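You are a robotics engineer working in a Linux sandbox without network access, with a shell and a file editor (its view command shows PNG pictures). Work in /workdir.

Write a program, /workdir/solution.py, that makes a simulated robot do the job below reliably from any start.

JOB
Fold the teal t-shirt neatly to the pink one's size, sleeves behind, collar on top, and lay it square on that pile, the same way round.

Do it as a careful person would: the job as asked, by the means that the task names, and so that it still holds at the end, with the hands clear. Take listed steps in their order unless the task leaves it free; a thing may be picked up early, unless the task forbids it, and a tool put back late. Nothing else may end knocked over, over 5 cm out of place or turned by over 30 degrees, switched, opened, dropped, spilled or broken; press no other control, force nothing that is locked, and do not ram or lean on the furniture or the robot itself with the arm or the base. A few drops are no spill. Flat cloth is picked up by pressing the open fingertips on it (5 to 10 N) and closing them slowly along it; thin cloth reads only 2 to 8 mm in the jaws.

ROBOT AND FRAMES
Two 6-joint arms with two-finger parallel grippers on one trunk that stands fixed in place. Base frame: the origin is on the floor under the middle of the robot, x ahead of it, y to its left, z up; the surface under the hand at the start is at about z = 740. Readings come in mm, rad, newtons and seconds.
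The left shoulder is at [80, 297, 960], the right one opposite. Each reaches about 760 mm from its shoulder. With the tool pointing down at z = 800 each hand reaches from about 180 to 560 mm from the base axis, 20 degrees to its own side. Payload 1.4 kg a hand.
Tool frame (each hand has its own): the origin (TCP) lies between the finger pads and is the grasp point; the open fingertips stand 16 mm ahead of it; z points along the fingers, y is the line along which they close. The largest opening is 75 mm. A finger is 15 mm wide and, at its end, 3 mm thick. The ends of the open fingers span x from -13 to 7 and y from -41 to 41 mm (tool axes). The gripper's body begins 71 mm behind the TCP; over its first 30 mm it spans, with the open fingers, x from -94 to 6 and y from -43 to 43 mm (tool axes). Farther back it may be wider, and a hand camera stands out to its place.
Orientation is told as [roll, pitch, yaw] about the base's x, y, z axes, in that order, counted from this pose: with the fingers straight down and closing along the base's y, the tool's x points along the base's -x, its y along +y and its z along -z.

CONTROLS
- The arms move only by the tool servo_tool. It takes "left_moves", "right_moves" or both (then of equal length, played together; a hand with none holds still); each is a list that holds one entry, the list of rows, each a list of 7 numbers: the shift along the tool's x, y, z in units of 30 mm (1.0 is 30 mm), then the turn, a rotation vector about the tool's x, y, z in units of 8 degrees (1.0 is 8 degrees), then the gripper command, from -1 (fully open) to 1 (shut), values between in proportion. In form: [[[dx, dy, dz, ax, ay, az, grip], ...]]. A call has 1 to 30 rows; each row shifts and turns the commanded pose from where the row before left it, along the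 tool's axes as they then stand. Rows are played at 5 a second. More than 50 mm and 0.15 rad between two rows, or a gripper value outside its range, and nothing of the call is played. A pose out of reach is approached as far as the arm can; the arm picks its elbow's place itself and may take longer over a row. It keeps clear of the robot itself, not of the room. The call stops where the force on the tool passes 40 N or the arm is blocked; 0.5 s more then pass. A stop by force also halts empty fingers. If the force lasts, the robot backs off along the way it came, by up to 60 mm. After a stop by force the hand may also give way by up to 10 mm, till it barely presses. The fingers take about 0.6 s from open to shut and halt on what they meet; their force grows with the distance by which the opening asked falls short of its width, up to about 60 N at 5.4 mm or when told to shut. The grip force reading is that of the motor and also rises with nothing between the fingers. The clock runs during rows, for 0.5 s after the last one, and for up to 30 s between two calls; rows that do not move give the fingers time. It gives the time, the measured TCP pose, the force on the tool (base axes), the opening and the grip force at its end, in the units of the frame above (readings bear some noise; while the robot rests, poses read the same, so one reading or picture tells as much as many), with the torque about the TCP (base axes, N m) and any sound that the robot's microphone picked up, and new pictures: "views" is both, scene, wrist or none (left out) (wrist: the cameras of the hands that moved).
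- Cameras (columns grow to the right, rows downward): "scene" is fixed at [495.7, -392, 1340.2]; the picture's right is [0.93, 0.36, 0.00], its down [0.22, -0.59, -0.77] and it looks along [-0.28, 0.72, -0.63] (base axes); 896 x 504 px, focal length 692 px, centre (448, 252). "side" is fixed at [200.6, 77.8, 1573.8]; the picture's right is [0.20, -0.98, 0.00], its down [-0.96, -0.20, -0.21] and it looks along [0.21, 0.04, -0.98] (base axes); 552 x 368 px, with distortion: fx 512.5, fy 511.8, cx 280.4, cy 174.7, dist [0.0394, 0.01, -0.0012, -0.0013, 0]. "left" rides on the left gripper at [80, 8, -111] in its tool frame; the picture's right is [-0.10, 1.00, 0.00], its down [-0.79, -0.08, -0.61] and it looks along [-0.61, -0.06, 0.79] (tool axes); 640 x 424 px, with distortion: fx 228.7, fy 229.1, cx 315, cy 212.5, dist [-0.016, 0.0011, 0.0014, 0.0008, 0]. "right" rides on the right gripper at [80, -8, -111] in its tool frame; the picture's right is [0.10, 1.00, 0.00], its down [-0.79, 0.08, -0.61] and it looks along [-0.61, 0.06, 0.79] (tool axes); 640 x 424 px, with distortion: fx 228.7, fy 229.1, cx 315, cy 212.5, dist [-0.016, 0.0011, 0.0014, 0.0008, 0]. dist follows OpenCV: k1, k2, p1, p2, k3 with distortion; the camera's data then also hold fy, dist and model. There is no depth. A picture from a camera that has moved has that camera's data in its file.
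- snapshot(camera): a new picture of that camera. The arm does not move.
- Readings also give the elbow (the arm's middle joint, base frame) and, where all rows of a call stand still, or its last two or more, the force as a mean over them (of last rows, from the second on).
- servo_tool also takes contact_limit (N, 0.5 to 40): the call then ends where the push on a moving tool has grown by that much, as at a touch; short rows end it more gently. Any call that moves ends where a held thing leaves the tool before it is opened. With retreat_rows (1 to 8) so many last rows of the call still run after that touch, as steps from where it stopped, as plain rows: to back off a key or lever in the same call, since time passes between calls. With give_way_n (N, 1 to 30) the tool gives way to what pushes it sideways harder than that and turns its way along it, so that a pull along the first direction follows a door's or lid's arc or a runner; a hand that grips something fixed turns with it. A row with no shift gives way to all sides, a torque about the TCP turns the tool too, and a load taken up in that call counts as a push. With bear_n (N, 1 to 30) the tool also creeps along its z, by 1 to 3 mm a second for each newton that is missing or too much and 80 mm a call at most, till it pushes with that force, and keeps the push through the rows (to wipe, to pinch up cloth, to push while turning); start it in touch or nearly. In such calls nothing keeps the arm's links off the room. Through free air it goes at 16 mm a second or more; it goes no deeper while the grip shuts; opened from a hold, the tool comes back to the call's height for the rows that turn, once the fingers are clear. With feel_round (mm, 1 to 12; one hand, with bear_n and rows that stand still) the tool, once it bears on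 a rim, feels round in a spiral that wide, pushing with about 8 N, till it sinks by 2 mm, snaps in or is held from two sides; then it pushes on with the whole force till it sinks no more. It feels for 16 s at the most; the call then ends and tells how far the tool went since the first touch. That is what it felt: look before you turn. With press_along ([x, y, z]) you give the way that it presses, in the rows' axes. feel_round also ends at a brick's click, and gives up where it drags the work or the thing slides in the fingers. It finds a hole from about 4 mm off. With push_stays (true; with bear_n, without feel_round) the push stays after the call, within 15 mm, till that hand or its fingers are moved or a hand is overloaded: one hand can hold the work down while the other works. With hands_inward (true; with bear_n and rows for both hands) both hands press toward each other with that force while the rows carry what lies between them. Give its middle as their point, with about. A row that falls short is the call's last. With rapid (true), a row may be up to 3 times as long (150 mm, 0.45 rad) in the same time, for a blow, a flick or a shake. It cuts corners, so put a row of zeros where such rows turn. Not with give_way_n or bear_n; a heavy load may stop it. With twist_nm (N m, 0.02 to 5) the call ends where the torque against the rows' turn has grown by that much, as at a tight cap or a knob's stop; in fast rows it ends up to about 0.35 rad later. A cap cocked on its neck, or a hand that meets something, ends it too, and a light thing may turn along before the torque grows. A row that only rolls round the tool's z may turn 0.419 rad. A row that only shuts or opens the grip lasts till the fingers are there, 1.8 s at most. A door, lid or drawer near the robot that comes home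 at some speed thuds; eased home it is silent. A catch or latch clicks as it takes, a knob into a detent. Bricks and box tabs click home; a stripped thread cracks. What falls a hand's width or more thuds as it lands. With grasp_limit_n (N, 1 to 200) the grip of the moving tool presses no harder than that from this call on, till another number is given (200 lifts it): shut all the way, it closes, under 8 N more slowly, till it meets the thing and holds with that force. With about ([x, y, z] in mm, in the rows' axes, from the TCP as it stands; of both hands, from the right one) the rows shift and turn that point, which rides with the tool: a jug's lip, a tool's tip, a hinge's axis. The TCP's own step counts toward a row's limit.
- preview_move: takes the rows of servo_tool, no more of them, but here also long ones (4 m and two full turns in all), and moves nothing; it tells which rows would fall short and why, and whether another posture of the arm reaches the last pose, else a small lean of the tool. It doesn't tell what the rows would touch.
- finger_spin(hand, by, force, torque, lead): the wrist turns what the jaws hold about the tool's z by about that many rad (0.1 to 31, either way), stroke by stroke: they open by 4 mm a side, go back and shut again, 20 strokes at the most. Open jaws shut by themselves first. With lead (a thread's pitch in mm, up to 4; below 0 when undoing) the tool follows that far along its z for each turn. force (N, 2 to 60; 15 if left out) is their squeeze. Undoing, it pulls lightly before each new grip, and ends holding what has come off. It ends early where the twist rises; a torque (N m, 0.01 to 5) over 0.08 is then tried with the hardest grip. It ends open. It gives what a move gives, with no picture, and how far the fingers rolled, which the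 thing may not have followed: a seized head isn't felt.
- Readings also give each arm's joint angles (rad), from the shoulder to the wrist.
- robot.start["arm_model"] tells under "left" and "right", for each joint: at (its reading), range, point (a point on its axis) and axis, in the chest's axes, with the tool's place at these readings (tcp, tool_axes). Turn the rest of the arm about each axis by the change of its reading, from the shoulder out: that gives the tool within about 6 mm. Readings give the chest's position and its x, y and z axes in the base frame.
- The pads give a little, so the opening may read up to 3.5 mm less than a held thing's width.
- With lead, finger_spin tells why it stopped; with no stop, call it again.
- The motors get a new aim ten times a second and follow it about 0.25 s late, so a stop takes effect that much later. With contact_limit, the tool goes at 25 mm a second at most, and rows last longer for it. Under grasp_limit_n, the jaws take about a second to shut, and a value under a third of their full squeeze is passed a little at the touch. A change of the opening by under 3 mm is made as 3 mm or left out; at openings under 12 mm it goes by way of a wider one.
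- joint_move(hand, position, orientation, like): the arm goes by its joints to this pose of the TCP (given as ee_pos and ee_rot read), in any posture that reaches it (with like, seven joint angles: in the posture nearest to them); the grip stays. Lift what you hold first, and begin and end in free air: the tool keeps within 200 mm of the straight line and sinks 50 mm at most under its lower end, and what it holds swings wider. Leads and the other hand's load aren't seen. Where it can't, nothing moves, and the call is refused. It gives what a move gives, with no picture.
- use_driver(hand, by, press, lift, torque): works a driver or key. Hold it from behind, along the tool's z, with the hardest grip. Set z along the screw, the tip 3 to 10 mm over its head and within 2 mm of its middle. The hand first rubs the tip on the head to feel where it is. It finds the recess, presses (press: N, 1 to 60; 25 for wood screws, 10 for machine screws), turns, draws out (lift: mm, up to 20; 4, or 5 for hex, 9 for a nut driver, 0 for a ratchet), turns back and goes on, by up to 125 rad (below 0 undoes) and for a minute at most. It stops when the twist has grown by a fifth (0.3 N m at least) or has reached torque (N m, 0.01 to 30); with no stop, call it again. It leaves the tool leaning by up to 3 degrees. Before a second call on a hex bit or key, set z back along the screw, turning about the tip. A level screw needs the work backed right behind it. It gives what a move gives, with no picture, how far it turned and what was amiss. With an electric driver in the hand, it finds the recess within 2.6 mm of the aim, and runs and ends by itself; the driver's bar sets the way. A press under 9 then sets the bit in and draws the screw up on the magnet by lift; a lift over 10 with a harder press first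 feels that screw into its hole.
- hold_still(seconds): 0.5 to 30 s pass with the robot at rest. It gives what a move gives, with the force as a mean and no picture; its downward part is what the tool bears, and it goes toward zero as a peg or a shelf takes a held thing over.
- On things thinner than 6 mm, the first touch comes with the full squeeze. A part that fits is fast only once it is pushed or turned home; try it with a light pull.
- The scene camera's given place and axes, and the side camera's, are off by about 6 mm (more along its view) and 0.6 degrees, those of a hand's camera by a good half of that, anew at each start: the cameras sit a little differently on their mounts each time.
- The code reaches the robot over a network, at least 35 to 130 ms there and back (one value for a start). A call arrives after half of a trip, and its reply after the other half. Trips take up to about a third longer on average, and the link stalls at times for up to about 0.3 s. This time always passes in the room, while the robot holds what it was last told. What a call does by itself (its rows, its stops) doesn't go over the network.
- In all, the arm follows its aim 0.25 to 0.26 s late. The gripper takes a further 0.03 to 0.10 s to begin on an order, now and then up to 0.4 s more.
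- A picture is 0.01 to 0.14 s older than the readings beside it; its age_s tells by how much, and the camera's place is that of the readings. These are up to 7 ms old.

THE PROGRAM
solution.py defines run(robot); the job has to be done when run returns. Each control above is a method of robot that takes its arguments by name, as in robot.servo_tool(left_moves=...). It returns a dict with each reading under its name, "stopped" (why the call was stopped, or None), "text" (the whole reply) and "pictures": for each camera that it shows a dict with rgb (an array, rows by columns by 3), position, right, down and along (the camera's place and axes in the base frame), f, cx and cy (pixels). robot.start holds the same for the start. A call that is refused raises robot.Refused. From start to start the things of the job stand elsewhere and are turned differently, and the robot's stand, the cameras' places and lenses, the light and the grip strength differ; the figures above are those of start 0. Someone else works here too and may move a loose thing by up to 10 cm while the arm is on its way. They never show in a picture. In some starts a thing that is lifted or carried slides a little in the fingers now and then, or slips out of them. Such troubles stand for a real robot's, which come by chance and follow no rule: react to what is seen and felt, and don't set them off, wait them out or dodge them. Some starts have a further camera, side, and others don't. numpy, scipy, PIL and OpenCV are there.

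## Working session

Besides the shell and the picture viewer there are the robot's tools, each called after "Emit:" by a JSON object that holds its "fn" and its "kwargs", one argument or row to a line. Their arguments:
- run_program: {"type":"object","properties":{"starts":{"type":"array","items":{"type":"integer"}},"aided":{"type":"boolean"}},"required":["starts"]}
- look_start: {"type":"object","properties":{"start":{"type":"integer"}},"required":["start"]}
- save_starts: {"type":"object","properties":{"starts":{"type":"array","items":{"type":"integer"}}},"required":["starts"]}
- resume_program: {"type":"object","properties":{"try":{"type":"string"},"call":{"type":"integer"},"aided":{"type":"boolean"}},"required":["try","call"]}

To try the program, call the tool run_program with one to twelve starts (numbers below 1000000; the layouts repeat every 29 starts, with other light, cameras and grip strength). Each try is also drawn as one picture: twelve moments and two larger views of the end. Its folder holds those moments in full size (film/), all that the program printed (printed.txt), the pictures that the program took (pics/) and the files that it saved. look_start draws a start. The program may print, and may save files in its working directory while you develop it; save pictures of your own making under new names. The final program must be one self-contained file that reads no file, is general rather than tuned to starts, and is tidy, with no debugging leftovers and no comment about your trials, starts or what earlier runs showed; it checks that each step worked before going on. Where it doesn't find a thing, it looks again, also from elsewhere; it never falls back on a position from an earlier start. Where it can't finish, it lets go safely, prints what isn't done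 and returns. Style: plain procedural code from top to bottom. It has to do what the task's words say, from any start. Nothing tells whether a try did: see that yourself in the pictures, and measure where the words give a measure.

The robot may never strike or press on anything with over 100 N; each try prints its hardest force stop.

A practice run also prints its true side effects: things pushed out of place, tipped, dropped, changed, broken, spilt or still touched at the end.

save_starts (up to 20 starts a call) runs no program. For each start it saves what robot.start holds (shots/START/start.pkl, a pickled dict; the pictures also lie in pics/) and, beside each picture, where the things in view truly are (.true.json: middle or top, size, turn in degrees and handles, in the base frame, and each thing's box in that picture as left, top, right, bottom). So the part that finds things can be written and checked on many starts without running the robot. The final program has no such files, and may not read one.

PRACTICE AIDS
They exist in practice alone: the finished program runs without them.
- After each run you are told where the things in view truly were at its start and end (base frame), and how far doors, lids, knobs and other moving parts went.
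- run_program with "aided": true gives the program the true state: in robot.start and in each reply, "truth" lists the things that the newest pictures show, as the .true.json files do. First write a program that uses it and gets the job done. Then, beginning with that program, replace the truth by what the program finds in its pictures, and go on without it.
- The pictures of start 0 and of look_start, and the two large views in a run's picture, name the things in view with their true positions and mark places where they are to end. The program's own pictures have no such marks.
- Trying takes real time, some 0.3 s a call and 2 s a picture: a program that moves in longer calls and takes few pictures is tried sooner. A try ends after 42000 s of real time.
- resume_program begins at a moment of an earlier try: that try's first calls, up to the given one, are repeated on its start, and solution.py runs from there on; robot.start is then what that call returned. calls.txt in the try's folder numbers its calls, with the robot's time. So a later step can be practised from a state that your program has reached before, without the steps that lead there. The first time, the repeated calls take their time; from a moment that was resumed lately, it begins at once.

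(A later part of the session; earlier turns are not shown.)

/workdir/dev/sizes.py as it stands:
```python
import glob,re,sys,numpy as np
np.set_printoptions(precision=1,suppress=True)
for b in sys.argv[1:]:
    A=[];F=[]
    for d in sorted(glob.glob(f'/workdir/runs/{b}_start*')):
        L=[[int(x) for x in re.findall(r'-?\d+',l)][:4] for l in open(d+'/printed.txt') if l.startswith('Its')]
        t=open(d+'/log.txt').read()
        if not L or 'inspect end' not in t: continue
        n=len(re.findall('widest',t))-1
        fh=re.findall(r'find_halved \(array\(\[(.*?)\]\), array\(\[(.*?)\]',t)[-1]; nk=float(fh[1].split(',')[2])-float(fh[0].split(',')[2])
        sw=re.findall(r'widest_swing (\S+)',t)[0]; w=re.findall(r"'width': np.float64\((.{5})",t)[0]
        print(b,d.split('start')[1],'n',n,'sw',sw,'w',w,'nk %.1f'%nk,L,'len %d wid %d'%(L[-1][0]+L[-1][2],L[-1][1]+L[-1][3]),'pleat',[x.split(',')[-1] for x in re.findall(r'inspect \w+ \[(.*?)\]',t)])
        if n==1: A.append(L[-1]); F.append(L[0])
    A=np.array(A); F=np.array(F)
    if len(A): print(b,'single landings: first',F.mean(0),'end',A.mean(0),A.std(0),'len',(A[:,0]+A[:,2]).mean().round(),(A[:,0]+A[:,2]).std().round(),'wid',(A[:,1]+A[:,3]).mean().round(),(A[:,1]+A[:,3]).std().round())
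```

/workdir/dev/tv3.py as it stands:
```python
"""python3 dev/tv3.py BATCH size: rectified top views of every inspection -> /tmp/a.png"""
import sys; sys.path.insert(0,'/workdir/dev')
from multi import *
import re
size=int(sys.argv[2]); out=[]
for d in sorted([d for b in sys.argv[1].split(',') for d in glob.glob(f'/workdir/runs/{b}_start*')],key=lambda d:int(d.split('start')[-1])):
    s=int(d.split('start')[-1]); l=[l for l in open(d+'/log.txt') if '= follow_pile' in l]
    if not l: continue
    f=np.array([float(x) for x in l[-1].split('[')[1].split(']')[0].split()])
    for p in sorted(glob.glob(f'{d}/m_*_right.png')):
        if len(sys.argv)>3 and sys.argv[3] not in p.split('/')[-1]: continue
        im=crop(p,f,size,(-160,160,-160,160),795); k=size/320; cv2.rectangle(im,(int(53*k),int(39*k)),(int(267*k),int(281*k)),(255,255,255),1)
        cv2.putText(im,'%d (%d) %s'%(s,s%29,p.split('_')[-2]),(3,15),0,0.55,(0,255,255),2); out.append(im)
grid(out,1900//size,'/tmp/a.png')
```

Emit:
{"fn": "run_program", "kwargs": {
  "starts": [262,267,283,281,288,274,264,286,280,263,269,278]
}}

```text
start 262: the program ran to its end; ended at 174 s after 104 calls; force stops 0; side effects: none; picture: runs/043_start262/film.png
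truly, at the start (base frame, mm): teal t-shirt middle [432.0, 127.0, 742.0], its own corners (two of the hem, then the upper outer ends) [[169.0, 304.0, 742.0], [176.0, -61.0, 743.0], [565.0, -145.0, 743.0], [553.0, 404.0, 743.0]], the middle of its top edge [656.0, 132.0, 742.0], 100% lying open; folded pink t-shirt middle [324.0, -346.0, 771.0], turned -90.0 degrees; folded grey t-shirt middle [321.0, -343.0, 750.0], turned -92.0 degrees; white card box inner wall middle [313.0, -488.0, 741.0], turned to 0.0 degrees (shut 90.0, open 0.0)
truly, at the end (base frame, mm): teal t-shirt middle [318.0, -340.0, 793.0], its own corners (two of the hem, then the upper outer ends) [[431.0, -269.0, 783.0], [444.0, -359.0, 782.0], [327.0, -297.0, 782.0], [342.0, -320.0, 787.0]], the middle of its top edge [429.0, -335.0, 788.0], 29% lying open; folded pink t-shirt middle [324.0, -346.0, 771.0], turned -90.0 degrees; folded grey t-shirt middle [321.0, -343.0, 750.0], turned -92.0 degrees
truly, parts that move: white card box inner wall turns from 90 (shut) to 0 (open) degrees: 0 at the start, 0 to 0 on the way, 0 at the end; white card box wall top turns from 90 (shut) to 0 (open) degrees: 0 at the start, 0 to 0 on the way, 0 at the end; white card box front wall turns from 90 (shut) to 0 (open) degrees: -0 at the start, -0 to -0 on the way, -0 at the end; white card box left front ear turns from 90 (shut) to 0 (open) degrees: 0 at the start, 0 to 0 on the way, 0 at the end; white card box left side turns from 90 (shut) to 0 (open) degrees: 0 at the start, 0 to 0 on the way, 0 at the end; white card box back wall turns from 90 (shut) to 0 (open) degrees: -0 at the start, -0 to -0 on the way, -0 at the end; white card box left back ear turns from 90 (shut) to 0 (open) degrees: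 0 at the start, 0 to 0 on the way, 0 at the end; white card box right front ear turns from 90 (shut) to 0 (open) degrees: 0 at the start, 0 to 0 on the way, 0 at the end
Its far, left, near and right edges lie 16, 0, -6 and 1 mm beyond those of the pink shirt.
Its far, left, near and right edges lie 15, 6, -4 and 3 mm beyond those of the pink shirt.
Done: the teal t-shirt lies folded on the pile.

start 267: the program ran to its end; ended at 224 s after 125 calls; force stops 0; side effects: none; picture: runs/043_start267/film.png
truly, at the start (base frame, mm): teal t-shirt middle [450.0, 137.0, 742.0], its own corners (two of the hem, then the upper outer ends) [[205.0, 338.0, 742.0], [178.0, -26.0, 743.0], [556.0, -146.0, 743.0], [597.0, 401.0, 743.0]], the middle of its top edge [673.0, 121.0, 742.0], 100% lying open; folded pink t-shirt middle [360.0, -296.0, 771.0], turned -100.0 degrees; folded grey t-shirt middle [358.0, -299.0, 750.0], turned -102.0 degrees
truly, at the end (base frame, mm): teal t-shirt middle [351.0, -292.0, 794.0], its own corners (two of the hem, then the upper outer ends) [[473.0, -244.0, 783.0], [463.0, -311.0, 783.0], [354.0, -234.0, 782.0], [407.0, -284.0, 785.0]], the middle of its top edge [467.0, -317.0, 793.0], 28% lying open; folded pink t-shirt middle [360.0, -296.0, 771.0], turned -100.0 degrees; folded grey t-shirt middle [358.0, -299.0, 750.0], turned -102.0 degrees
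truly, parts that move: white card box inner wall turns from 90 (shut) to 0 (open) degrees: 0 at the start, 0 to 0 on the way, 0 at the end; white card box wall top turns from 90 (shut) to 0 (open) degrees: 0 at the start, 0 to 0 on the way, 0 at the end; white card box front wall turns from 90 (shut) to 0 (open) degrees: -0 at the start, -0 to -0 on the way, -0 at the end; white card box left front ear turns from 90 (shut) to 0 (open) degrees: 0 at the start, 0 to 0 on the way, 0 at the end; white card box left side turns from 90 (shut) to 0 (open) degrees: 0 at the start, 0 to 0 on the way, 0 at the end; white card box back wall turns from 90 (shut) to 0 (open) degrees: -0 at the start, -0 to -0 on the way, -0 at the end; white card box left back ear turns from 90 (shut) to 0 (open) degrees: 0 at the start, 0 to 0 on the way, 0 at the end; white card box right front ear turns from 90 (shut) to 0 (open) degrees: 0 at the start, 0 to 0 on the way, 0 at the end
Its far, left, near and right edges lie 0, 0, -1 and 0 mm beyond those of the pink shirt.
Its far, left, near and right edges lie 9, 3, 2 and -4 mm beyond those of the pink shirt.
Its far, left, near and right edges lie 7, 5, 3 and 0 mm beyond those of the pink shirt.
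Done: the teal t-shirt lies folded on the pile.

start 283: the program ran to its end; ended at 148 s after 89 calls; force stops 0; side effects: none; picture: runs/043_start283/film.png
truly, at the start (base frame, mm): teal t-shirt middle [483.0, 137.0, 742.0], its own corners (two of the hem, then the upper outer ends) [[241.0, 342.0, 742.0], [208.0, -21.0, 743.0], [585.0, -148.0, 742.0], [634.0, 399.0, 742.0]], the middle of its top edge [706.0, 117.0, 742.0], 100% lying open; folded pink t-shirt middle [335.0, -330.0, 771.0], turned -81.0 degrees; folded grey t-shirt middle [335.0, -321.0, 750.0], turned -84.0 degrees
truly, at the end (base frame, mm): teal t-shirt middle [483.0, 137.0, 742.0], its own corners (two of the hem, then the upper outer ends) [[241.0, 342.0, 742.0], [208.0, -21.0, 743.0], [585.0, -148.0, 742.0], [634.0, 399.0, 742.0]], the middle of its top edge [706.0, 117.0, 742.0], 100% lying open; folded pink t-shirt middle [335.0, -330.0, 771.0], turned -81.0 degrees; folded grey t-shirt middle [335.0, -321.0, 750.0], turned -84.0 degrees
truly, parts that move: white card box inner wall turns from 90 (shut) to 0 (open) degrees: 0 at the start, 0 to 0 on the way, 0 at the end; white card box wall top turns from 90 (shut) to 0 (open) degrees: 0 at the start, 0 to 0 on the way, 0 at the end; white card box front wall turns from 90 (shut) to 0 (open) degrees: -0 at the start, -0 to -0 on the way, -0 at the end; white card box left front ear turns from 90 (shut) to 0 (open) degrees: 0 at the start, 0 to 0 on the way, 0 at the end; white card box left side turns from 90 (shut) to 0 (open) degrees: 0 at the start, 0 to 0 on the way, 0 at the end; white card box left back ear turns from 90 (shut) to 0 (open) degrees: 0 at the start, 0 to 0 on the way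, 0 at the end; white card box back wall turns from 90 (shut) to 0 (open) degrees: -0 at the start, -0 to -0 on the way, -0 at the end
Not done: I could not get my bearings from the teal t-shirt.

start 281: the program ran to its end; ended at 184 s after 104 calls; force stops 0; side effects: none; picture: runs/043_start281/film.png
truly, at the start (base frame, mm): teal t-shirt middle [487.0, 140.0, 742.0], its own corners (two of the hem, then the upper outer ends) [[233.0, 330.0, 742.0], [222.0, -35.0, 743.0], [606.0, -138.0, 743.0], [622.0, 410.0, 743.0]], the middle of its top edge [711.0, 133.0, 742.0], 100% lying open; folded pink t-shirt middle [441.0, -340.0, 771.0], turned -86.0 degrees; folded grey t-shirt middle [441.0, -334.0, 750.0], turned -89.0 degrees
truly, at the end (base frame, mm): teal t-shirt middle [436.0, -335.0, 795.0], its own corners (two of the hem, then the upper outer ends) [[539.0, -268.0, 783.0], [554.0, -355.0, 783.0], [467.0, -292.0, 782.0], [476.0, -345.0, 787.0]], the middle of its top edge [543.0, -311.0, 787.0], 26% lying open; folded pink t-shirt middle [441.0, -340.0, 771.0], turned -86.0 degrees; folded grey t-shirt middle [441.0, -334.0, 750.0], turned -89.0 degrees
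truly, parts that move: white card box inner wall turns from 90 (shut) to 0 (open) degrees: 0 at the start, 0 to 0 on the way, 0 at the end; white card box wall top turns from 90 (shut) to 0 (open) degrees: 0 at the start, 0 to 0 on the way, 0 at the end; white card box front wall turns from 90 (shut) to 0 (open) degrees: -0 at the start, -0 to -0 on the way, -0 at the end; white card box left front ear turns from 90 (shut) to 0 (open) degrees: 0 at the start, 0 to 0 on the way, 0 at the end; white card box left side turns from 90 (shut) to 0 (open) degrees: 0 at the start, 0 to 0 on the way, 0 at the end; white card box back wall turns from 90 (shut) to 0 (open) degrees: -0 at the start, -0 to -0 on the way, -0 at the end; white card box left back ear turns from 90 (shut) to 0 (open) degrees: 0 at the start, 0 to 0 on the way, 0 at the end; white card box right front ear turns from 90 (shut) to 0 (open) degrees: 0 at the start, 0 to 0 on the way, 0 at the end
Its far, left, near and right edges lie 7, -7, 0 and -4 mm beyond those of the pink shirt.
Its far, left, near and right edges lie 7, 1, 1 and -4 mm beyond those of the pink shirt.
Done: the teal t-shirt lies folded on the pile.

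start 288: the program ran to its end; ended at 178 s after 104 calls; force stops 0; side effects: none; picture: runs/043_start288/film.png
truly, at the start (base frame, mm): teal t-shirt middle [545.0, 167.0, 742.0], its own corners (two of the hem, then the upper outer ends) [[285.0, 349.0, 742.0], [285.0, -15.0, 743.0], [672.0, -108.0, 742.0], [672.0, 441.0, 743.0]], the middle of its top edge [769.0, 167.0, 742.0], 100% lying open; folded pink t-shirt middle [463.0, -305.0, 771.0], turned -89.0 degrees; folded grey t-shirt middle [460.0, -301.0, 750.0], turned -92.0 degrees
truly, at the end (base frame, mm): teal t-shirt middle [454.0, -300.0, 792.0], its own corners (two of the hem, then the upper outer ends) [[563.0, -243.0, 783.0], [574.0, -308.0, 783.0], [478.0, -239.0, 782.0], [482.0, -311.0, 802.0]], the middle of its top edge [573.0, -300.0, 794.0], 28% lying open; folded pink t-shirt middle [463.0, -305.0, 771.0], turned -89.0 degrees; folded grey t-shirt middle [460.0, -301.0, 750.0], turned -92.0 degrees; white card box inner wall middle [413.0, -438.0, 741.0], turned to 0.0 degrees (shut 90.0, open 0.0)
truly, parts that move: white card box right front ear turns from 90 (shut) to 0 (open) degrees: 0 at the start, 0 to 0 on the way, 0 at the end; white card box inner wall turns from 90 (shut) to 0 (open) degrees: 0 at the start, 0 to 0 on the way, 0 at the end; white card box wall top turns from 90 (shut) to 0 (open) degrees: 0 at the start, 0 to 0 on the way, 0 at the end; white card box right side turns from 90 (shut) to 0 (open) degrees: 0 at the start, 0 to 0 on the way, 0 at the end; white card box front wall turns from 90 (shut) to 0 (open) degrees: -0 at the start, -0 to -0 on the way, -0 at the end; white card box right back ear turns from 90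 (shut) to 0 (open) degrees: 0 at the start, 0 to 0 on the way, 0 at the end; white card box left front ear turns from 90 (shut) to 0 (open) degrees: 0 at the start, 0 to 0 on the way, 0 at the end; white card box back wall turns from 90 (shut) to 0 (open) degrees: -0 at the start, -0 to -0 on the way, -0 at the end
Its far, left, near and right edges lie 9, 1, 6 and -14 mm beyond those of the pink shirt.
Its far, left, near and right edges lie 9, 3, 7 and -9 mm beyond those of the pink shirt.
Done: the teal t-shirt lies folded on the pile.

start 274: the program ran to its end; ended at 180 s after 104 calls; force stops 0; side effects: none; picture: runs/043_start274/film.png
truly, at the start (base frame, mm): teal t-shirt middle [473.0, 185.0, 742.0], its own corners (two of the hem, then the upper outer ends) [[210.0, 363.0, 742.0], [217.0, -2.0, 743.0], [605.0, -87.0, 743.0], [595.0, 461.0, 743.0]], the middle of its top edge [697.0, 189.0, 742.0], 100% lying open; folded pink t-shirt middle [500.0, -288.0, 771.0], turned -84.0 degrees; folded grey t-shirt middle [500.0, -281.0, 750.0], turned -86.0 degrees; white card box inner wall middle [363.0, -438.0, 741.0], turned to 0.0 degrees (shut 90.0, open 0.0)
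truly, at the end (base frame, mm): teal t-shirt middle [489.0, -285.0, 793.0], its own corners (two of the hem, then the upper outer ends) [[589.0, -212.0, 783.0], [592.0, -265.0, 783.0], [502.0, -215.0, 782.0], [525.0, -288.0, 800.0]], the middle of its top edge [609.0, -278.0, 791.0], 28% lying open; folded pink t-shirt middle [500.0, -288.0, 771.0], turned -84.0 degrees; folded grey t-shirt middle [500.0, -281.0, 750.0], turned -86.0 degrees; white card box inner wall middle [363.0, -438.0, 741.0], turned to 0.0 degrees (shut 90.0, open 0.0)
truly, parts that move: white card box inner wall turns from 90 (shut) to 0 (open) degrees: 0 at the start, 0 to 0 on the way, 0 at the end; white card box right front ear turns from 90 (shut) to 0 (open) degrees: 0 at the start, 0 to 0 on the way, 0 at the end; white card box wall top turns from 90 (shut) to 0 (open) degrees: 0 at the start, 0 to 0 on the way, 0 at the end; white card box front wall turns from 90 (shut) to 0 (open) degrees: -0 at the start, -0 to -0 on the way, -0 at the end; white card box right side turns from 90 (shut) to 0 (open) degrees: 0 at the start, 0 to 0 on the way, 0 at the end; white card box left front ear turns from 90 (shut) to 0 (open) degrees: 0 at the start, 0 to 0 on the way, 0 at the end; white card box right back ear turns from 90 (shut) to 0 (open) degrees: 0 at the start, 0 to 0 on the way, 0 at the end; white card box left side turns from 90 (shut) to 0 (open) degrees: 0 at the start, 0 to 0 on the way, 0 at the end
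Its far, left, near and right edges lie 16, 0, 1 and -6 mm beyond those of the pink shirt.
Its far, left, near and right edges lie 17, 3, 0 and -3 mm beyond those of the pink shirt.
Done: the teal t-shirt lies folded on the pile.

start 264: the program ran to its end; ended at 179 s after 104 calls; force stops 0; side effects: none; picture: runs/043_start264/film.png
truly, at the start (base frame, mm): teal t-shirt middle [451.0, 185.0, 742.0], its own corners (two of the hem, then the upper outer ends) [[183.0, 354.0, 742.0], [201.0, -10.0, 743.0], [592.0, -82.0, 742.0], [564.0, 466.0, 743.0]], the middle of its top edge [675.0, 197.0, 742.0], 100% lying open; folded pink t-shirt middle [388.0, -301.0, 771.0], turned -100.0 degrees; folded grey t-shirt middle [386.0, -303.0, 750.0], turned -102.0 degrees
truly, at the end (base frame, mm): teal t-shirt middle [374.0, -294.0, 792.0], its own corners (two of the hem, then the upper outer ends) [[498.0, -255.0, 783.0], [474.0, -328.0, 783.0], [385.0, -243.0, 782.0], [401.0, -313.0, 787.0]], the middle of its top edge [493.0, -318.0, 798.0], 29% lying open; folded pink t-shirt middle [388.0, -301.0, 771.0], turned -100.0 degrees; folded grey t-shirt middle [386.0, -303.0, 750.0], turned -102.0 degrees; white card box inner wall middle [313.0, -438.0, 741.0], turned to 0.0 degrees (shut 90.0, open 0.0)
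truly, parts that move: white card box inner wall turns from 90 (shut) to 0 (open) degrees: 0 at the start, 0 to 0 on the way, 0 at the end; white card box wall top turns from 90 (shut) to 0 (open) degrees: 0 at the start, 0 to 0 on the way, 0 at the end; white card box right front ear turns from 90 (shut) to 0 (open) degrees: 0 at the start, 0 to 0 on the way, 0 at the end; white card box front wall turns from 90 (shut) to 0 (open) degrees: -0 at the start, -0 to -0 on the way, -0 at the end; white card box left front ear turns from 90 (shut) to 0 (open) degrees: 0 at the start, 0 to 0 on the way, 0 at the end; white card box left side turns from 90 (shut) to 0 (open) degrees: 0 at the start, 0 to 0 on the way, 0 at the end; white card box back wall turns from 90 (shut) to 0 (open) degrees: -0 at the start, -0 to -0 on the way, -0 at the end; white card box left back ear turns from 90 (shut) to 0 (open) degrees: 0 at the start, 0 to 0 on the way, 0 at the end
Its far, left, near and right edges lie 10, 10, 4 and -1 mm beyond those of the pink shirt.
Its far, left, near and right edges lie 8, 15, 9 and 1 mm beyond those of the pink shirt.
Done: the teal t-shirt lies folded on the pile.

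start 286: the program ran to its end; ended at 185 s after 104 calls; force stops 0; side effects: none; picture: runs/043_start286/film.png
truly, at the start (base frame, mm): teal t-shirt middle [524.0, 132.0, 742.0], its own corners (two of the hem, then the upper outer ends) [[276.0, 331.0, 742.0], [253.0, -33.0, 743.0], [633.0, -149.0, 743.0], [668.0, 398.0, 743.0]], the middle of its top edge [748.0, 118.0, 742.0], 100% lying open; folded pink t-shirt middle [442.0, -330.0, 771.0], turned -97.0 degrees; folded grey t-shirt middle [440.0, -333.0, 750.0], turned -100.0 degrees
truly, at the end (base frame, mm): teal t-shirt middle [431.0, -326.0, 793.0], its own corners (two of the hem, then the upper outer ends) [[550.0, -290.0, 783.0], [545.0, -366.0, 783.0], [459.0, -270.0, 782.0], [464.0, -335.0, 787.0]], the middle of its top edge [548.0, -344.0, 792.0], 28% lying open; folded pink t-shirt middle [442.0, -330.0, 771.0], turned -97.0 degrees; folded grey t-shirt middle [440.0, -333.0, 750.0], turned -100.0 degrees
truly, parts that move: white card box right front ear turns from 90 (shut) to 0 (open) degrees: 0 at the start, 0 to 0 on the way, 0 at the end; white card box inner wall turns from 90 (shut) to 0 (open) degrees: 0 at the start, 0 to 0 on the way, 0 at the end; white card box wall top turns from 90 (shut) to 0 (open) degrees: 0 at the start, 0 to 0 on the way, 0 at the end; white card box front wall turns from 90 (shut) to 0 (open) degrees: -0 at the start, -0 to -0 on the way, -0 at the end; white card box right side turns from 90 (shut) to 0 (open) degrees: 0 at the start, 0 to 0 on the way, 0 at the end; white card box left front ear turns from 90 (shut) to 0 (open) degrees: 0 at the start, 0 to 0 on the way, 0 at the end; white card box left side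 turns from 90 (shut) to 0 (open) degrees: 0 at the start, 0 to 0 on the way, 0 at the end; white card box left back ear turns from 90 (shut) to 0 (open) degrees: 0 at the start, 0 to 0 on the way, 0 at the end
Its far, left, near and right edges lie 5, 2, 7 and -3 mm beyond those of the pink shirt.
Its far, left, near and right edges lie 6, 6, 8 and -2 mm beyond those of the pink shirt.
Done: the teal t-shirt lies folded on the pile.

start 280: the program ran to its end; ended at 182 s after 104 calls; force stops 0; side effects: none; picture: runs/043_start280/film.png
truly, at the start (base frame, mm): teal t-shirt middle [447.0, 95.0, 742.0], its own corners (two of the hem, then the upper outer ends) [[187.0, 277.0, 742.0], [187.0, -87.0, 743.0], [574.0, -180.0, 743.0], [574.0, 369.0, 743.0]], the middle of its top edge [671.0, 95.0, 742.0], 100% lying open; folded pink t-shirt middle [335.0, -276.0, 771.0], turned -100.0 degrees; folded grey t-shirt middle [333.0, -279.0, 750.0], turned -102.0 degrees
truly, at the end (base frame, mm): teal t-shirt middle [337.0, -269.0, 792.0], its own corners (two of the hem, then the upper outer ends) [[460.0, -221.0, 783.0], [457.0, -318.0, 778.0], [370.0, -214.0, 782.0], [382.0, -288.0, 787.0]], the middle of its top edge [446.0, -293.0, 788.0], 28% lying open; folded pink t-shirt middle [335.0, -276.0, 771.0], turned -100.0 degrees; folded grey t-shirt middle [333.0, -279.0, 750.0], turned -102.0 degrees
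truly, parts that move: white card box inner wall turns from 90 (shut) to 0 (open) degrees: 0 at the start, 0 to 0 on the way, 0 at the end; white card box wall top turns from 90 (shut) to 0 (open) degrees: 0 at the start, 0 to 0 on the way, 0 at the end; white card box front wall turns from 90 (shut) to 0 (open) degrees: -0 at the start, -0 to -0 on the way, -0 at the end; white card box left front ear turns from 90 (shut) to 0 (open) degrees: 0 at the start, 0 to 0 on the way, 0 at the end; white card box left side turns from 90 (shut) to 0 (open) degrees: 0 at the start, 0 to 0 on the way, 0 at the end; white card box left back ear turns from 90 (shut) to 0 (open) degrees: 0 at the start, 0 to 0 on the way, 0 at the end; white card box back wall turns from 90 (shut) to 0 (open) degrees: -0 at the start, -0 to -0 on the way, -0 at the end; white card box right front ear turns from 90 (shut) to 0 (open) degrees: 0 at the start, 0 to 0 on the way, 0 at the end
Its far, left, near and right edges lie 14, 9, -4 and -6 mm beyond those of the pink shirt.
Its far, left, near and right edges lie 12, 12, -5 and -3 mm beyond those of the pink shirt.
Done: the teal t-shirt lies folded on the pile.

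start 263: the program ran to its end; ended at 179 s after 104 calls; force stops 0; side effects: none; picture: runs/043_start263/film.png
truly, at the start (base frame, mm): teal t-shirt middle [475.0, 139.0, 742.0], its own corners (two of the hem, then the upper outer ends) [[227.0, 337.0, 742.0], [205.0, -27.0, 743.0], [585.0, -142.0, 743.0], [618.0, 406.0, 743.0]], the middle of its top edge [699.0, 126.0, 742.0], 100% lying open; folded pink t-shirt middle [348.0, -340.0, 771.0], turned -86.0 degrees; folded grey t-shirt middle [348.0, -334.0, 750.0], turned -88.0 degrees
truly, at the end (base frame, mm): teal t-shirt middle [340.0, -332.0, 794.0], its own corners (two of the hem, then the upper outer ends) [[452.0, -285.0, 783.0], [450.0, -347.0, 783.0], [356.0, -275.0, 782.0], [366.0, -343.0, 795.0]], the middle of its top edge [459.0, -326.0, 792.0], 29% lying open; folded pink t-shirt middle [348.0, -340.0, 771.0], turned -86.0 degrees; folded grey t-shirt middle [348.0, -334.0, 750.0], turned -88.0 degrees
truly, parts that move: white card box inner wall turns from 90 (shut) to 0 (open) degrees: 0 at the start, 0 to 0 on the way, 0 at the end; white card box wall top turns from 90 (shut) to 0 (open) degrees: 0 at the start, 0 to 0 on the way, 0 at the end; white card box front wall turns from 90 (shut) to 0 (open) degrees: -0 at the start, -0 to -0 on the way, -0 at the end; white card box left front ear turns from 90 (shut) to 0 (open) degrees: 0 at the start, 0 to 0 on the way, 0 at the end; white card box left side turns from 90 (shut) to 0 (open) degrees: 0 at the start, 0 to 0 on the way, 0 at the end; white card box back wall turns from 90 (shut) to 0 (open) degrees: -0 at the start, -0 to -0 on the way, -0 at the end; white card box left back ear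 turns from 90 (shut) to 0 (open) degrees: 0 at the start, 0 to 0 on the way, 0 at the end; white card box right front ear turns from 90 (shut) to 0 (open) degrees: 0 at the start, 0 to 0 on the way, 0 at the end
Its far, left, near and right edges lie 17, 4, 1 and -12 mm beyond those of the pink shirt.
Its far, left, near and right edges lie 14, 8, 1 and -10 mm beyond those of the pink shirt.
Done: the teal t-shirt lies folded on the pile.

start 269: the program ran to its end; ended at 176 s after 104 calls; force stops 0; side effects: none; picture: runs/043_start269/film.png
truly, at the start (base frame, mm): teal t-shirt middle [506.0, 202.0, 742.0], its own corners (two of the hem, then the upper outer ends) [[248.0, 386.0, 742.0], [245.0, 22.0, 743.0], [630.0, -74.0, 743.0], [635.0, 475.0, 743.0]], the middle of its top edge [730.0, 200.0, 742.0], 100% lying open; folded pink t-shirt middle [404.0, -269.0, 771.0], turned -92.0 degrees; folded grey t-shirt middle [401.0, -268.0, 750.0], turned -94.0 degrees
truly, at the end (base frame, mm): teal t-shirt middle [395.0, -264.0, 793.0], its own corners (two of the hem, then the upper outer ends) [[513.0, -199.0, 783.0], [516.0, -283.0, 783.0], [411.0, -208.0, 782.0], [434.0, -263.0, 790.0]], the middle of its top edge [509.0, -278.0, 791.0], 28% lying open; folded pink t-shirt middle [404.0, -269.0, 771.0], turned -92.0 degrees; folded grey t-shirt middle [401.0, -268.0, 750.0], turned -94.0 degrees; white card box inner wall middle [363.0, -438.0, 741.0], turned to 0.0 degrees (shut 90.0, open 0.0)
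truly, parts that move: white card box inner wall turns from 90 (shut) to 0 (open) degrees: 0 at the start, 0 to 0 on the way, 0 at the end; white card box right front ear turns from 90 (shut) to 0 (open) degrees: 0 at the start, 0 to 0 on the way, 0 at the end; white card box wall top turns from 90 (shut) to 0 (open) degrees: 0 at the start, 0 to 0 on the way, 0 at the end; white card box front wall turns from 90 (shut) to 0 (open) degrees: -0 at the start, -0 to -0 on the way, -0 at the end; white card box right side turns from 90 (shut) to 0 (open) degrees: 0 at the start, 0 to 0 on the way, 0 at the end; white card box left front ear turns from 90 (shut) to 0 (open) degrees: 0 at the start, 0 to 0 on the way, 0 at the end; white card box left side turns from 90 (shut) to 0 (open) degrees: 0 at the start, 0 to 0 on the way, 0 at the end; white card box back wall turns from 90 (shut) to 0 (open) degrees: -0 at the start, -0 to -0 on the way, -0 at the end
Its far, left, near and right edges lie 13, 3, 0 and -5 mm beyond those of the pink shirt.
Its far, left, near and right edges lie 13, 7, 0 and -3 mm beyond those of the pink shirt.
Done: the teal t-shirt lies folded on the pile.

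start 278: the program ran to its end; ended at 188 s after 104 calls; force stops 0; side effects: none; picture: runs/043_start278/film.png
truly, at the start (base frame, mm): teal t-shirt middle [473.0, 132.0, 742.0], its own corners (two of the hem, then the upper outer ends) [[218.0, 320.0, 742.0], [209.0, -45.0, 743.0], [594.0, -146.0, 743.0], [606.0, 403.0, 743.0]], the middle of its top edge [697.0, 126.0, 742.0], 100% lying open; folded pink t-shirt middle [433.0, -314.0, 771.0], turned -101.0 degrees; folded grey t-shirt middle [431.0, -316.0, 750.0], turned -104.0 degrees
truly, at the end (base frame, mm): teal t-shirt middle [426.0, -309.0, 793.0], its own corners (two of the hem, then the upper outer ends) [[551.0, -278.0, 783.0], [532.0, -354.0, 783.0], [455.0, -261.0, 782.0], [456.0, -327.0, 787.0]], the middle of its top edge [541.0, -340.0, 790.0], 29% lying open; folded pink t-shirt middle [433.0, -314.0, 771.0], turned -101.0 degrees; folded grey t-shirt middle [431.0, -316.0, 750.0], turned -104.0 degrees
truly, parts that move: white card box inner wall turns from 90 (shut) to 0 (open) degrees: 0 at the start, 0 to 0 on the way, 0 at the end; white card box wall top turns from 90 (shut) to 0 (open) degrees: 0 at the start, 0 to 0 on the way, 0 at the end; white card box front wall turns from 90 (shut) to 0 (open) degrees: -0 at the start, -0 to -0 on the way, -0 at the end; white card box right front ear turns from 90 (shut) to 0 (open) degrees: 0 at the start, 0 to 0 on the way, 0 at the end; white card box left front ear turns from 90 (shut) to 0 (open) degrees: 0 at the start, 0 to 0 on the way, 0 at the end; white card box right side turns from 90 (shut) to 0 (open) degrees: 0 at the start, 0 to 0 on the way, 0 at the end; white card box left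 side turns from 90 (shut) to 0 (open) degrees: 0 at the start, 0 to 0 on the way, 0 at the end; white card box back wall turns from 90 (shut) to 0 (open) degrees: -0 at the start, -0 to -0 on the way, -0 at the end
Its far, left, near and right edges lie 13, 0, -2 and -3 mm beyond those of the pink shirt.
Its far, left, near and right edges lie 13, 2, -2 and -1 mm beyond those of the pink shirt.
Done: the teal t-shirt lies folded on the pile.
```

```bash
cd /workdir; cp -r src dev/src_043; python3 dev/sizes.py 043; python3 dev/feat.py 043 | head -13; python3 dev/res.py 043 | cut -c1-130; python3 dev/tv3.py 043 316
```

```text
043 262 n 1 sw -59.0 w 214.2 nk 2.1 [[16, 0, -6, 1], [15, 6, -4, 3]] len 11 wid 9 pleat [' 0.25', ' 0.19']
043 263 n 1 sw -55.0 w 213.5 nk 2.8 [[17, 4, 1, -12], [14, 8, 1, -10]] len 15 wid -2 pleat [' 0.12', ' 0.12']
043 264 n 1 sw -87.0 w 212.1 nk 2.8 [[10, 10, 4, -1], [8, 15, 9, 1]] len 17 wid 16 pleat [' 0.24', ' 0.36']
043 267 n 2 sw -87.0 w 212.6 nk 2.5 [[0, 0, -1, 0], [9, 3, 2, -4], [7, 5, 3, 0]] len 10 wid 5 pleat [' 2.5', ' 0.45', ' 0.13']
043 269 n 1 sw -87.0 w 210.0 nk 1.8 [[13, 3, 0, -5], [13, 7, 0, -3]] len 13 wid 4 pleat [' 0.47', ' 0.2']
043 274 n 1 sw -75.0 w 213.8 nk 2.1 [[16, 0, 1, -6], [17, 3, 0, -3]] len 17 wid 0 pleat [' 0.28', ' 0.31']
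043 278 n 1 sw -87.0 w 213.0 nk 2.7 [[13, 0, -2, -3], [13, 2, -2, -1]] len 11 wid 1 pleat [' 0.29', ' 0.11']
043 280 n 1 sw -87.0 w 212.6 nk 0.6 [[14, 9, -4, -6], [12, 12, -5, -3]] len 7 wid 9 pleat [' 0.44', ' 0.19']
043 281 n 1 sw -61.0 w 211.3 nk 4.0 [[7, -7, 0, -4], [7, 1, 1, -4]] len 8 wid -3 pleat [' 0.19', ' 0.19']
043 286 n 1 sw -87.0 w 211.8 nk 0.7 [[5, 2, 7, -3], [6, 6, 8, -2]] len 14 wid 4 pleat [' 0.15', ' 0.14']
043 288 n 1 sw -83.0 w 212.4 nk 3.4 [[9, 1, 6, -14], [9, 3, 7, -9]] len 16 wid -6 pleat [' 0.1', ' 0.12']
043 single landings: first [12.   2.2  0.7 -5.3] end [11.4  6.3  1.5 -3.1] [3.5 4.2 4.7 3.8] len 13.0 3.0 wid 3.0 6.0
     b      s     nk   turn  along     ln     wl     wr     sw     px     ph    crh     nL  pleat    far   left   near  right     o1     o2     o3
    43    263    2.8    2.4  199.4  226.6    3.1    5.1   55.0  347.4    5.6    0.2    1.0    0.1   17.0    4.0    1.0  -12.0   -0.7  -12.1   -9.4
    43    280    0.6    2.5  191.6  221.7    3.0    4.6   87.0  329.8   -7.7    1.4    1.0    0.4   14.0    9.0   -4.0   -6.0   -4.8   -9.7   -2.0
    43    286    0.7    3.0  195.4  228.4    4.2    5.0   87.0  441.7   -6.3   -0.7    1.0    0.1    5.0    2.0    7.0   -3.0    7.5   -3.5    1.7
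    43    288    3.4    3.0  199.2  224.5    3.4    5.3   83.0  460.1    2.6    0.6    1.0    0.1    9.0    1.0    6.0  -14.0    6.5  -18.1   -9.8
    43    269    1.8    3.9  188.6  219.1    5.2    5.2   87.0  398.2    0.5    2.2    1.0    0.5   13.0    3.0    0.0   -5.0   -0.6   -8.4   -0.2
    43    262    2.1    4.3  188.5  219.1    3.1    4.6   59.0  318.8    2.0    0.9    1.0    0.2   16.0    0.0   -6.0    1.0  -10.0    0.4    2.8
    43    267    2.5    4.8  185.7  216.3    3.4    5.4   87.0  361.5   -8.1    2.5    1.0    2.5    0.0    0.0   -1.0    0.0   -1.6   -6.8    4.9
    43    278    2.7    4.8  195.1  225.8    4.0    6.1   87.0  440.8  -10.1    0.3    1.0    0.3   13.0    0.0   -2.0   -3.0   -3.5   -9.6    1.6
    43    264    2.8    4.9  194.7  225.4    4.3    5.0   87.0  387.8   -8.0    1.2    1.0    0.2   10.0   10.0    4.0   -1.0    1.6   -1.7   -5.9
    43    281    4.0    5.4  197.4  226.6    5.2    5.7   61.0  439.8    5.2    0.0    1.0    0.2    7.0   -7.0    0.0   -4.0    0.4   -8.5    0.1
    43    274    2.1    6.4  192.8  231.8    2.9    5.0   75.0  493.9    6.6    0.9    1.0    0.3   16.0    0.0    1.0   -6.0    1.9   -9.9   -5.0
nk 0.06
262 0 [0, 3, 4] [-1, -1, -1] [3, -6, 7] [2, 7, -2] [2, -4, 4] [0, -5, 3] pleat 0.25 -10.    0.4   2.8]
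263 0 [0, 1, 5] [1, -1, 0] [-1, -4, 9] [2, 4, 2] [1, -10, 6] [5, -4, 2] pleat 0.12  -0.7 -12.1  -9.4]
264 0 [0, 1, 8] [-2, -1, -3] [-4, 0, -1] [2, 5, 0] [1, -6, 3] [7, -7, 0] pleat 0.24  1.6 -1.7 -5.9]
267 0 [-1, 1, 4] [0, 0, -3] [0, -3, 6] [2, 3, 1] [2, -6, 2] [2, -3, -1] pleat 2.5 -1.6 -6.8  4.9]
267 1 [-32, 2, 3] [-29, 3, -3] [-2, -1, 6] [0, 5, -2] [1, -7, 0] [6, -6, 0] pleat 0.45  2.9 -5.1 -5. ]
269 0 [3, -1, 0] [-1, -2, 1] [1, -1, 9] [2, 6, 2] [3, -9, 2] [3, -7, 0] pleat 0.47 -0.6 -8.4 -0.2]
274 0 [-2, 1, 3] [-1, 3, -9] [-1, -1, 2] [5, 4, 1] [-1, -5, 7] [5, -7, 4] pleat 0.28  1.9 -9.9 -5. ]
278 0 [3, -1, 5] [1, 3, -7] [0, -1, 2] [-1, 6, -3] [3, -7, 6] [4, -8, 2] pleat 0.29 -3.5 -9.6  1.6]
280 0 [-2, -1, 7] [-1, 0, -4] [-3, 0, 4] [3, 4, 0] [2, -5, 4] [3, -4, 2] pleat 0.44 -4.8 -9.7 -2. ]
281 0 [1, -1, 4] [-1, -2, 3] [0, 0, 5] [2, 7, -1] [4, -9, 10] [5, -10, 3] pleat 0.19  0.4 -8.5  0.1]
286 0 [1, -1, 4] [1, 1, -4] [-2, 2, 3] [2, 5, 1] [1, -10, 7] [4, -7, 1] pleat 0.15  7.5 -3.5  1.7]
288 0 [2, -2, 3] [0, 0, -2] [5, -2, -4] [2, 4, 0] [0, -8, 8] [4, -7, 4] pleat 0.1   6.5 -18.1  -9.8]
[[0.06634159819343921, 0.050961664617787505, 3.8500000000000227], [-0.6197120572134622, -0.08652401979163926, -2.8999999999999773]
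[[9.0, 1.4, 1.9], [8.0, 1.8, 3.1], [2.3, 1.9, 3.7], [1.5, 1.2, 1.6], [1.3, 1.9, 2.8], [1.7, 1.9, 1.5]]
numpy/lib/_function_base_impl.py:3065: RuntimeWarning: invalid value encountered in divide
  c /= stddev[:, None]
numpy/lib/_function_base_impl.py:3066: RuntimeWarning: invalid value encountered in divide
  c /= stddev[None, :]
```

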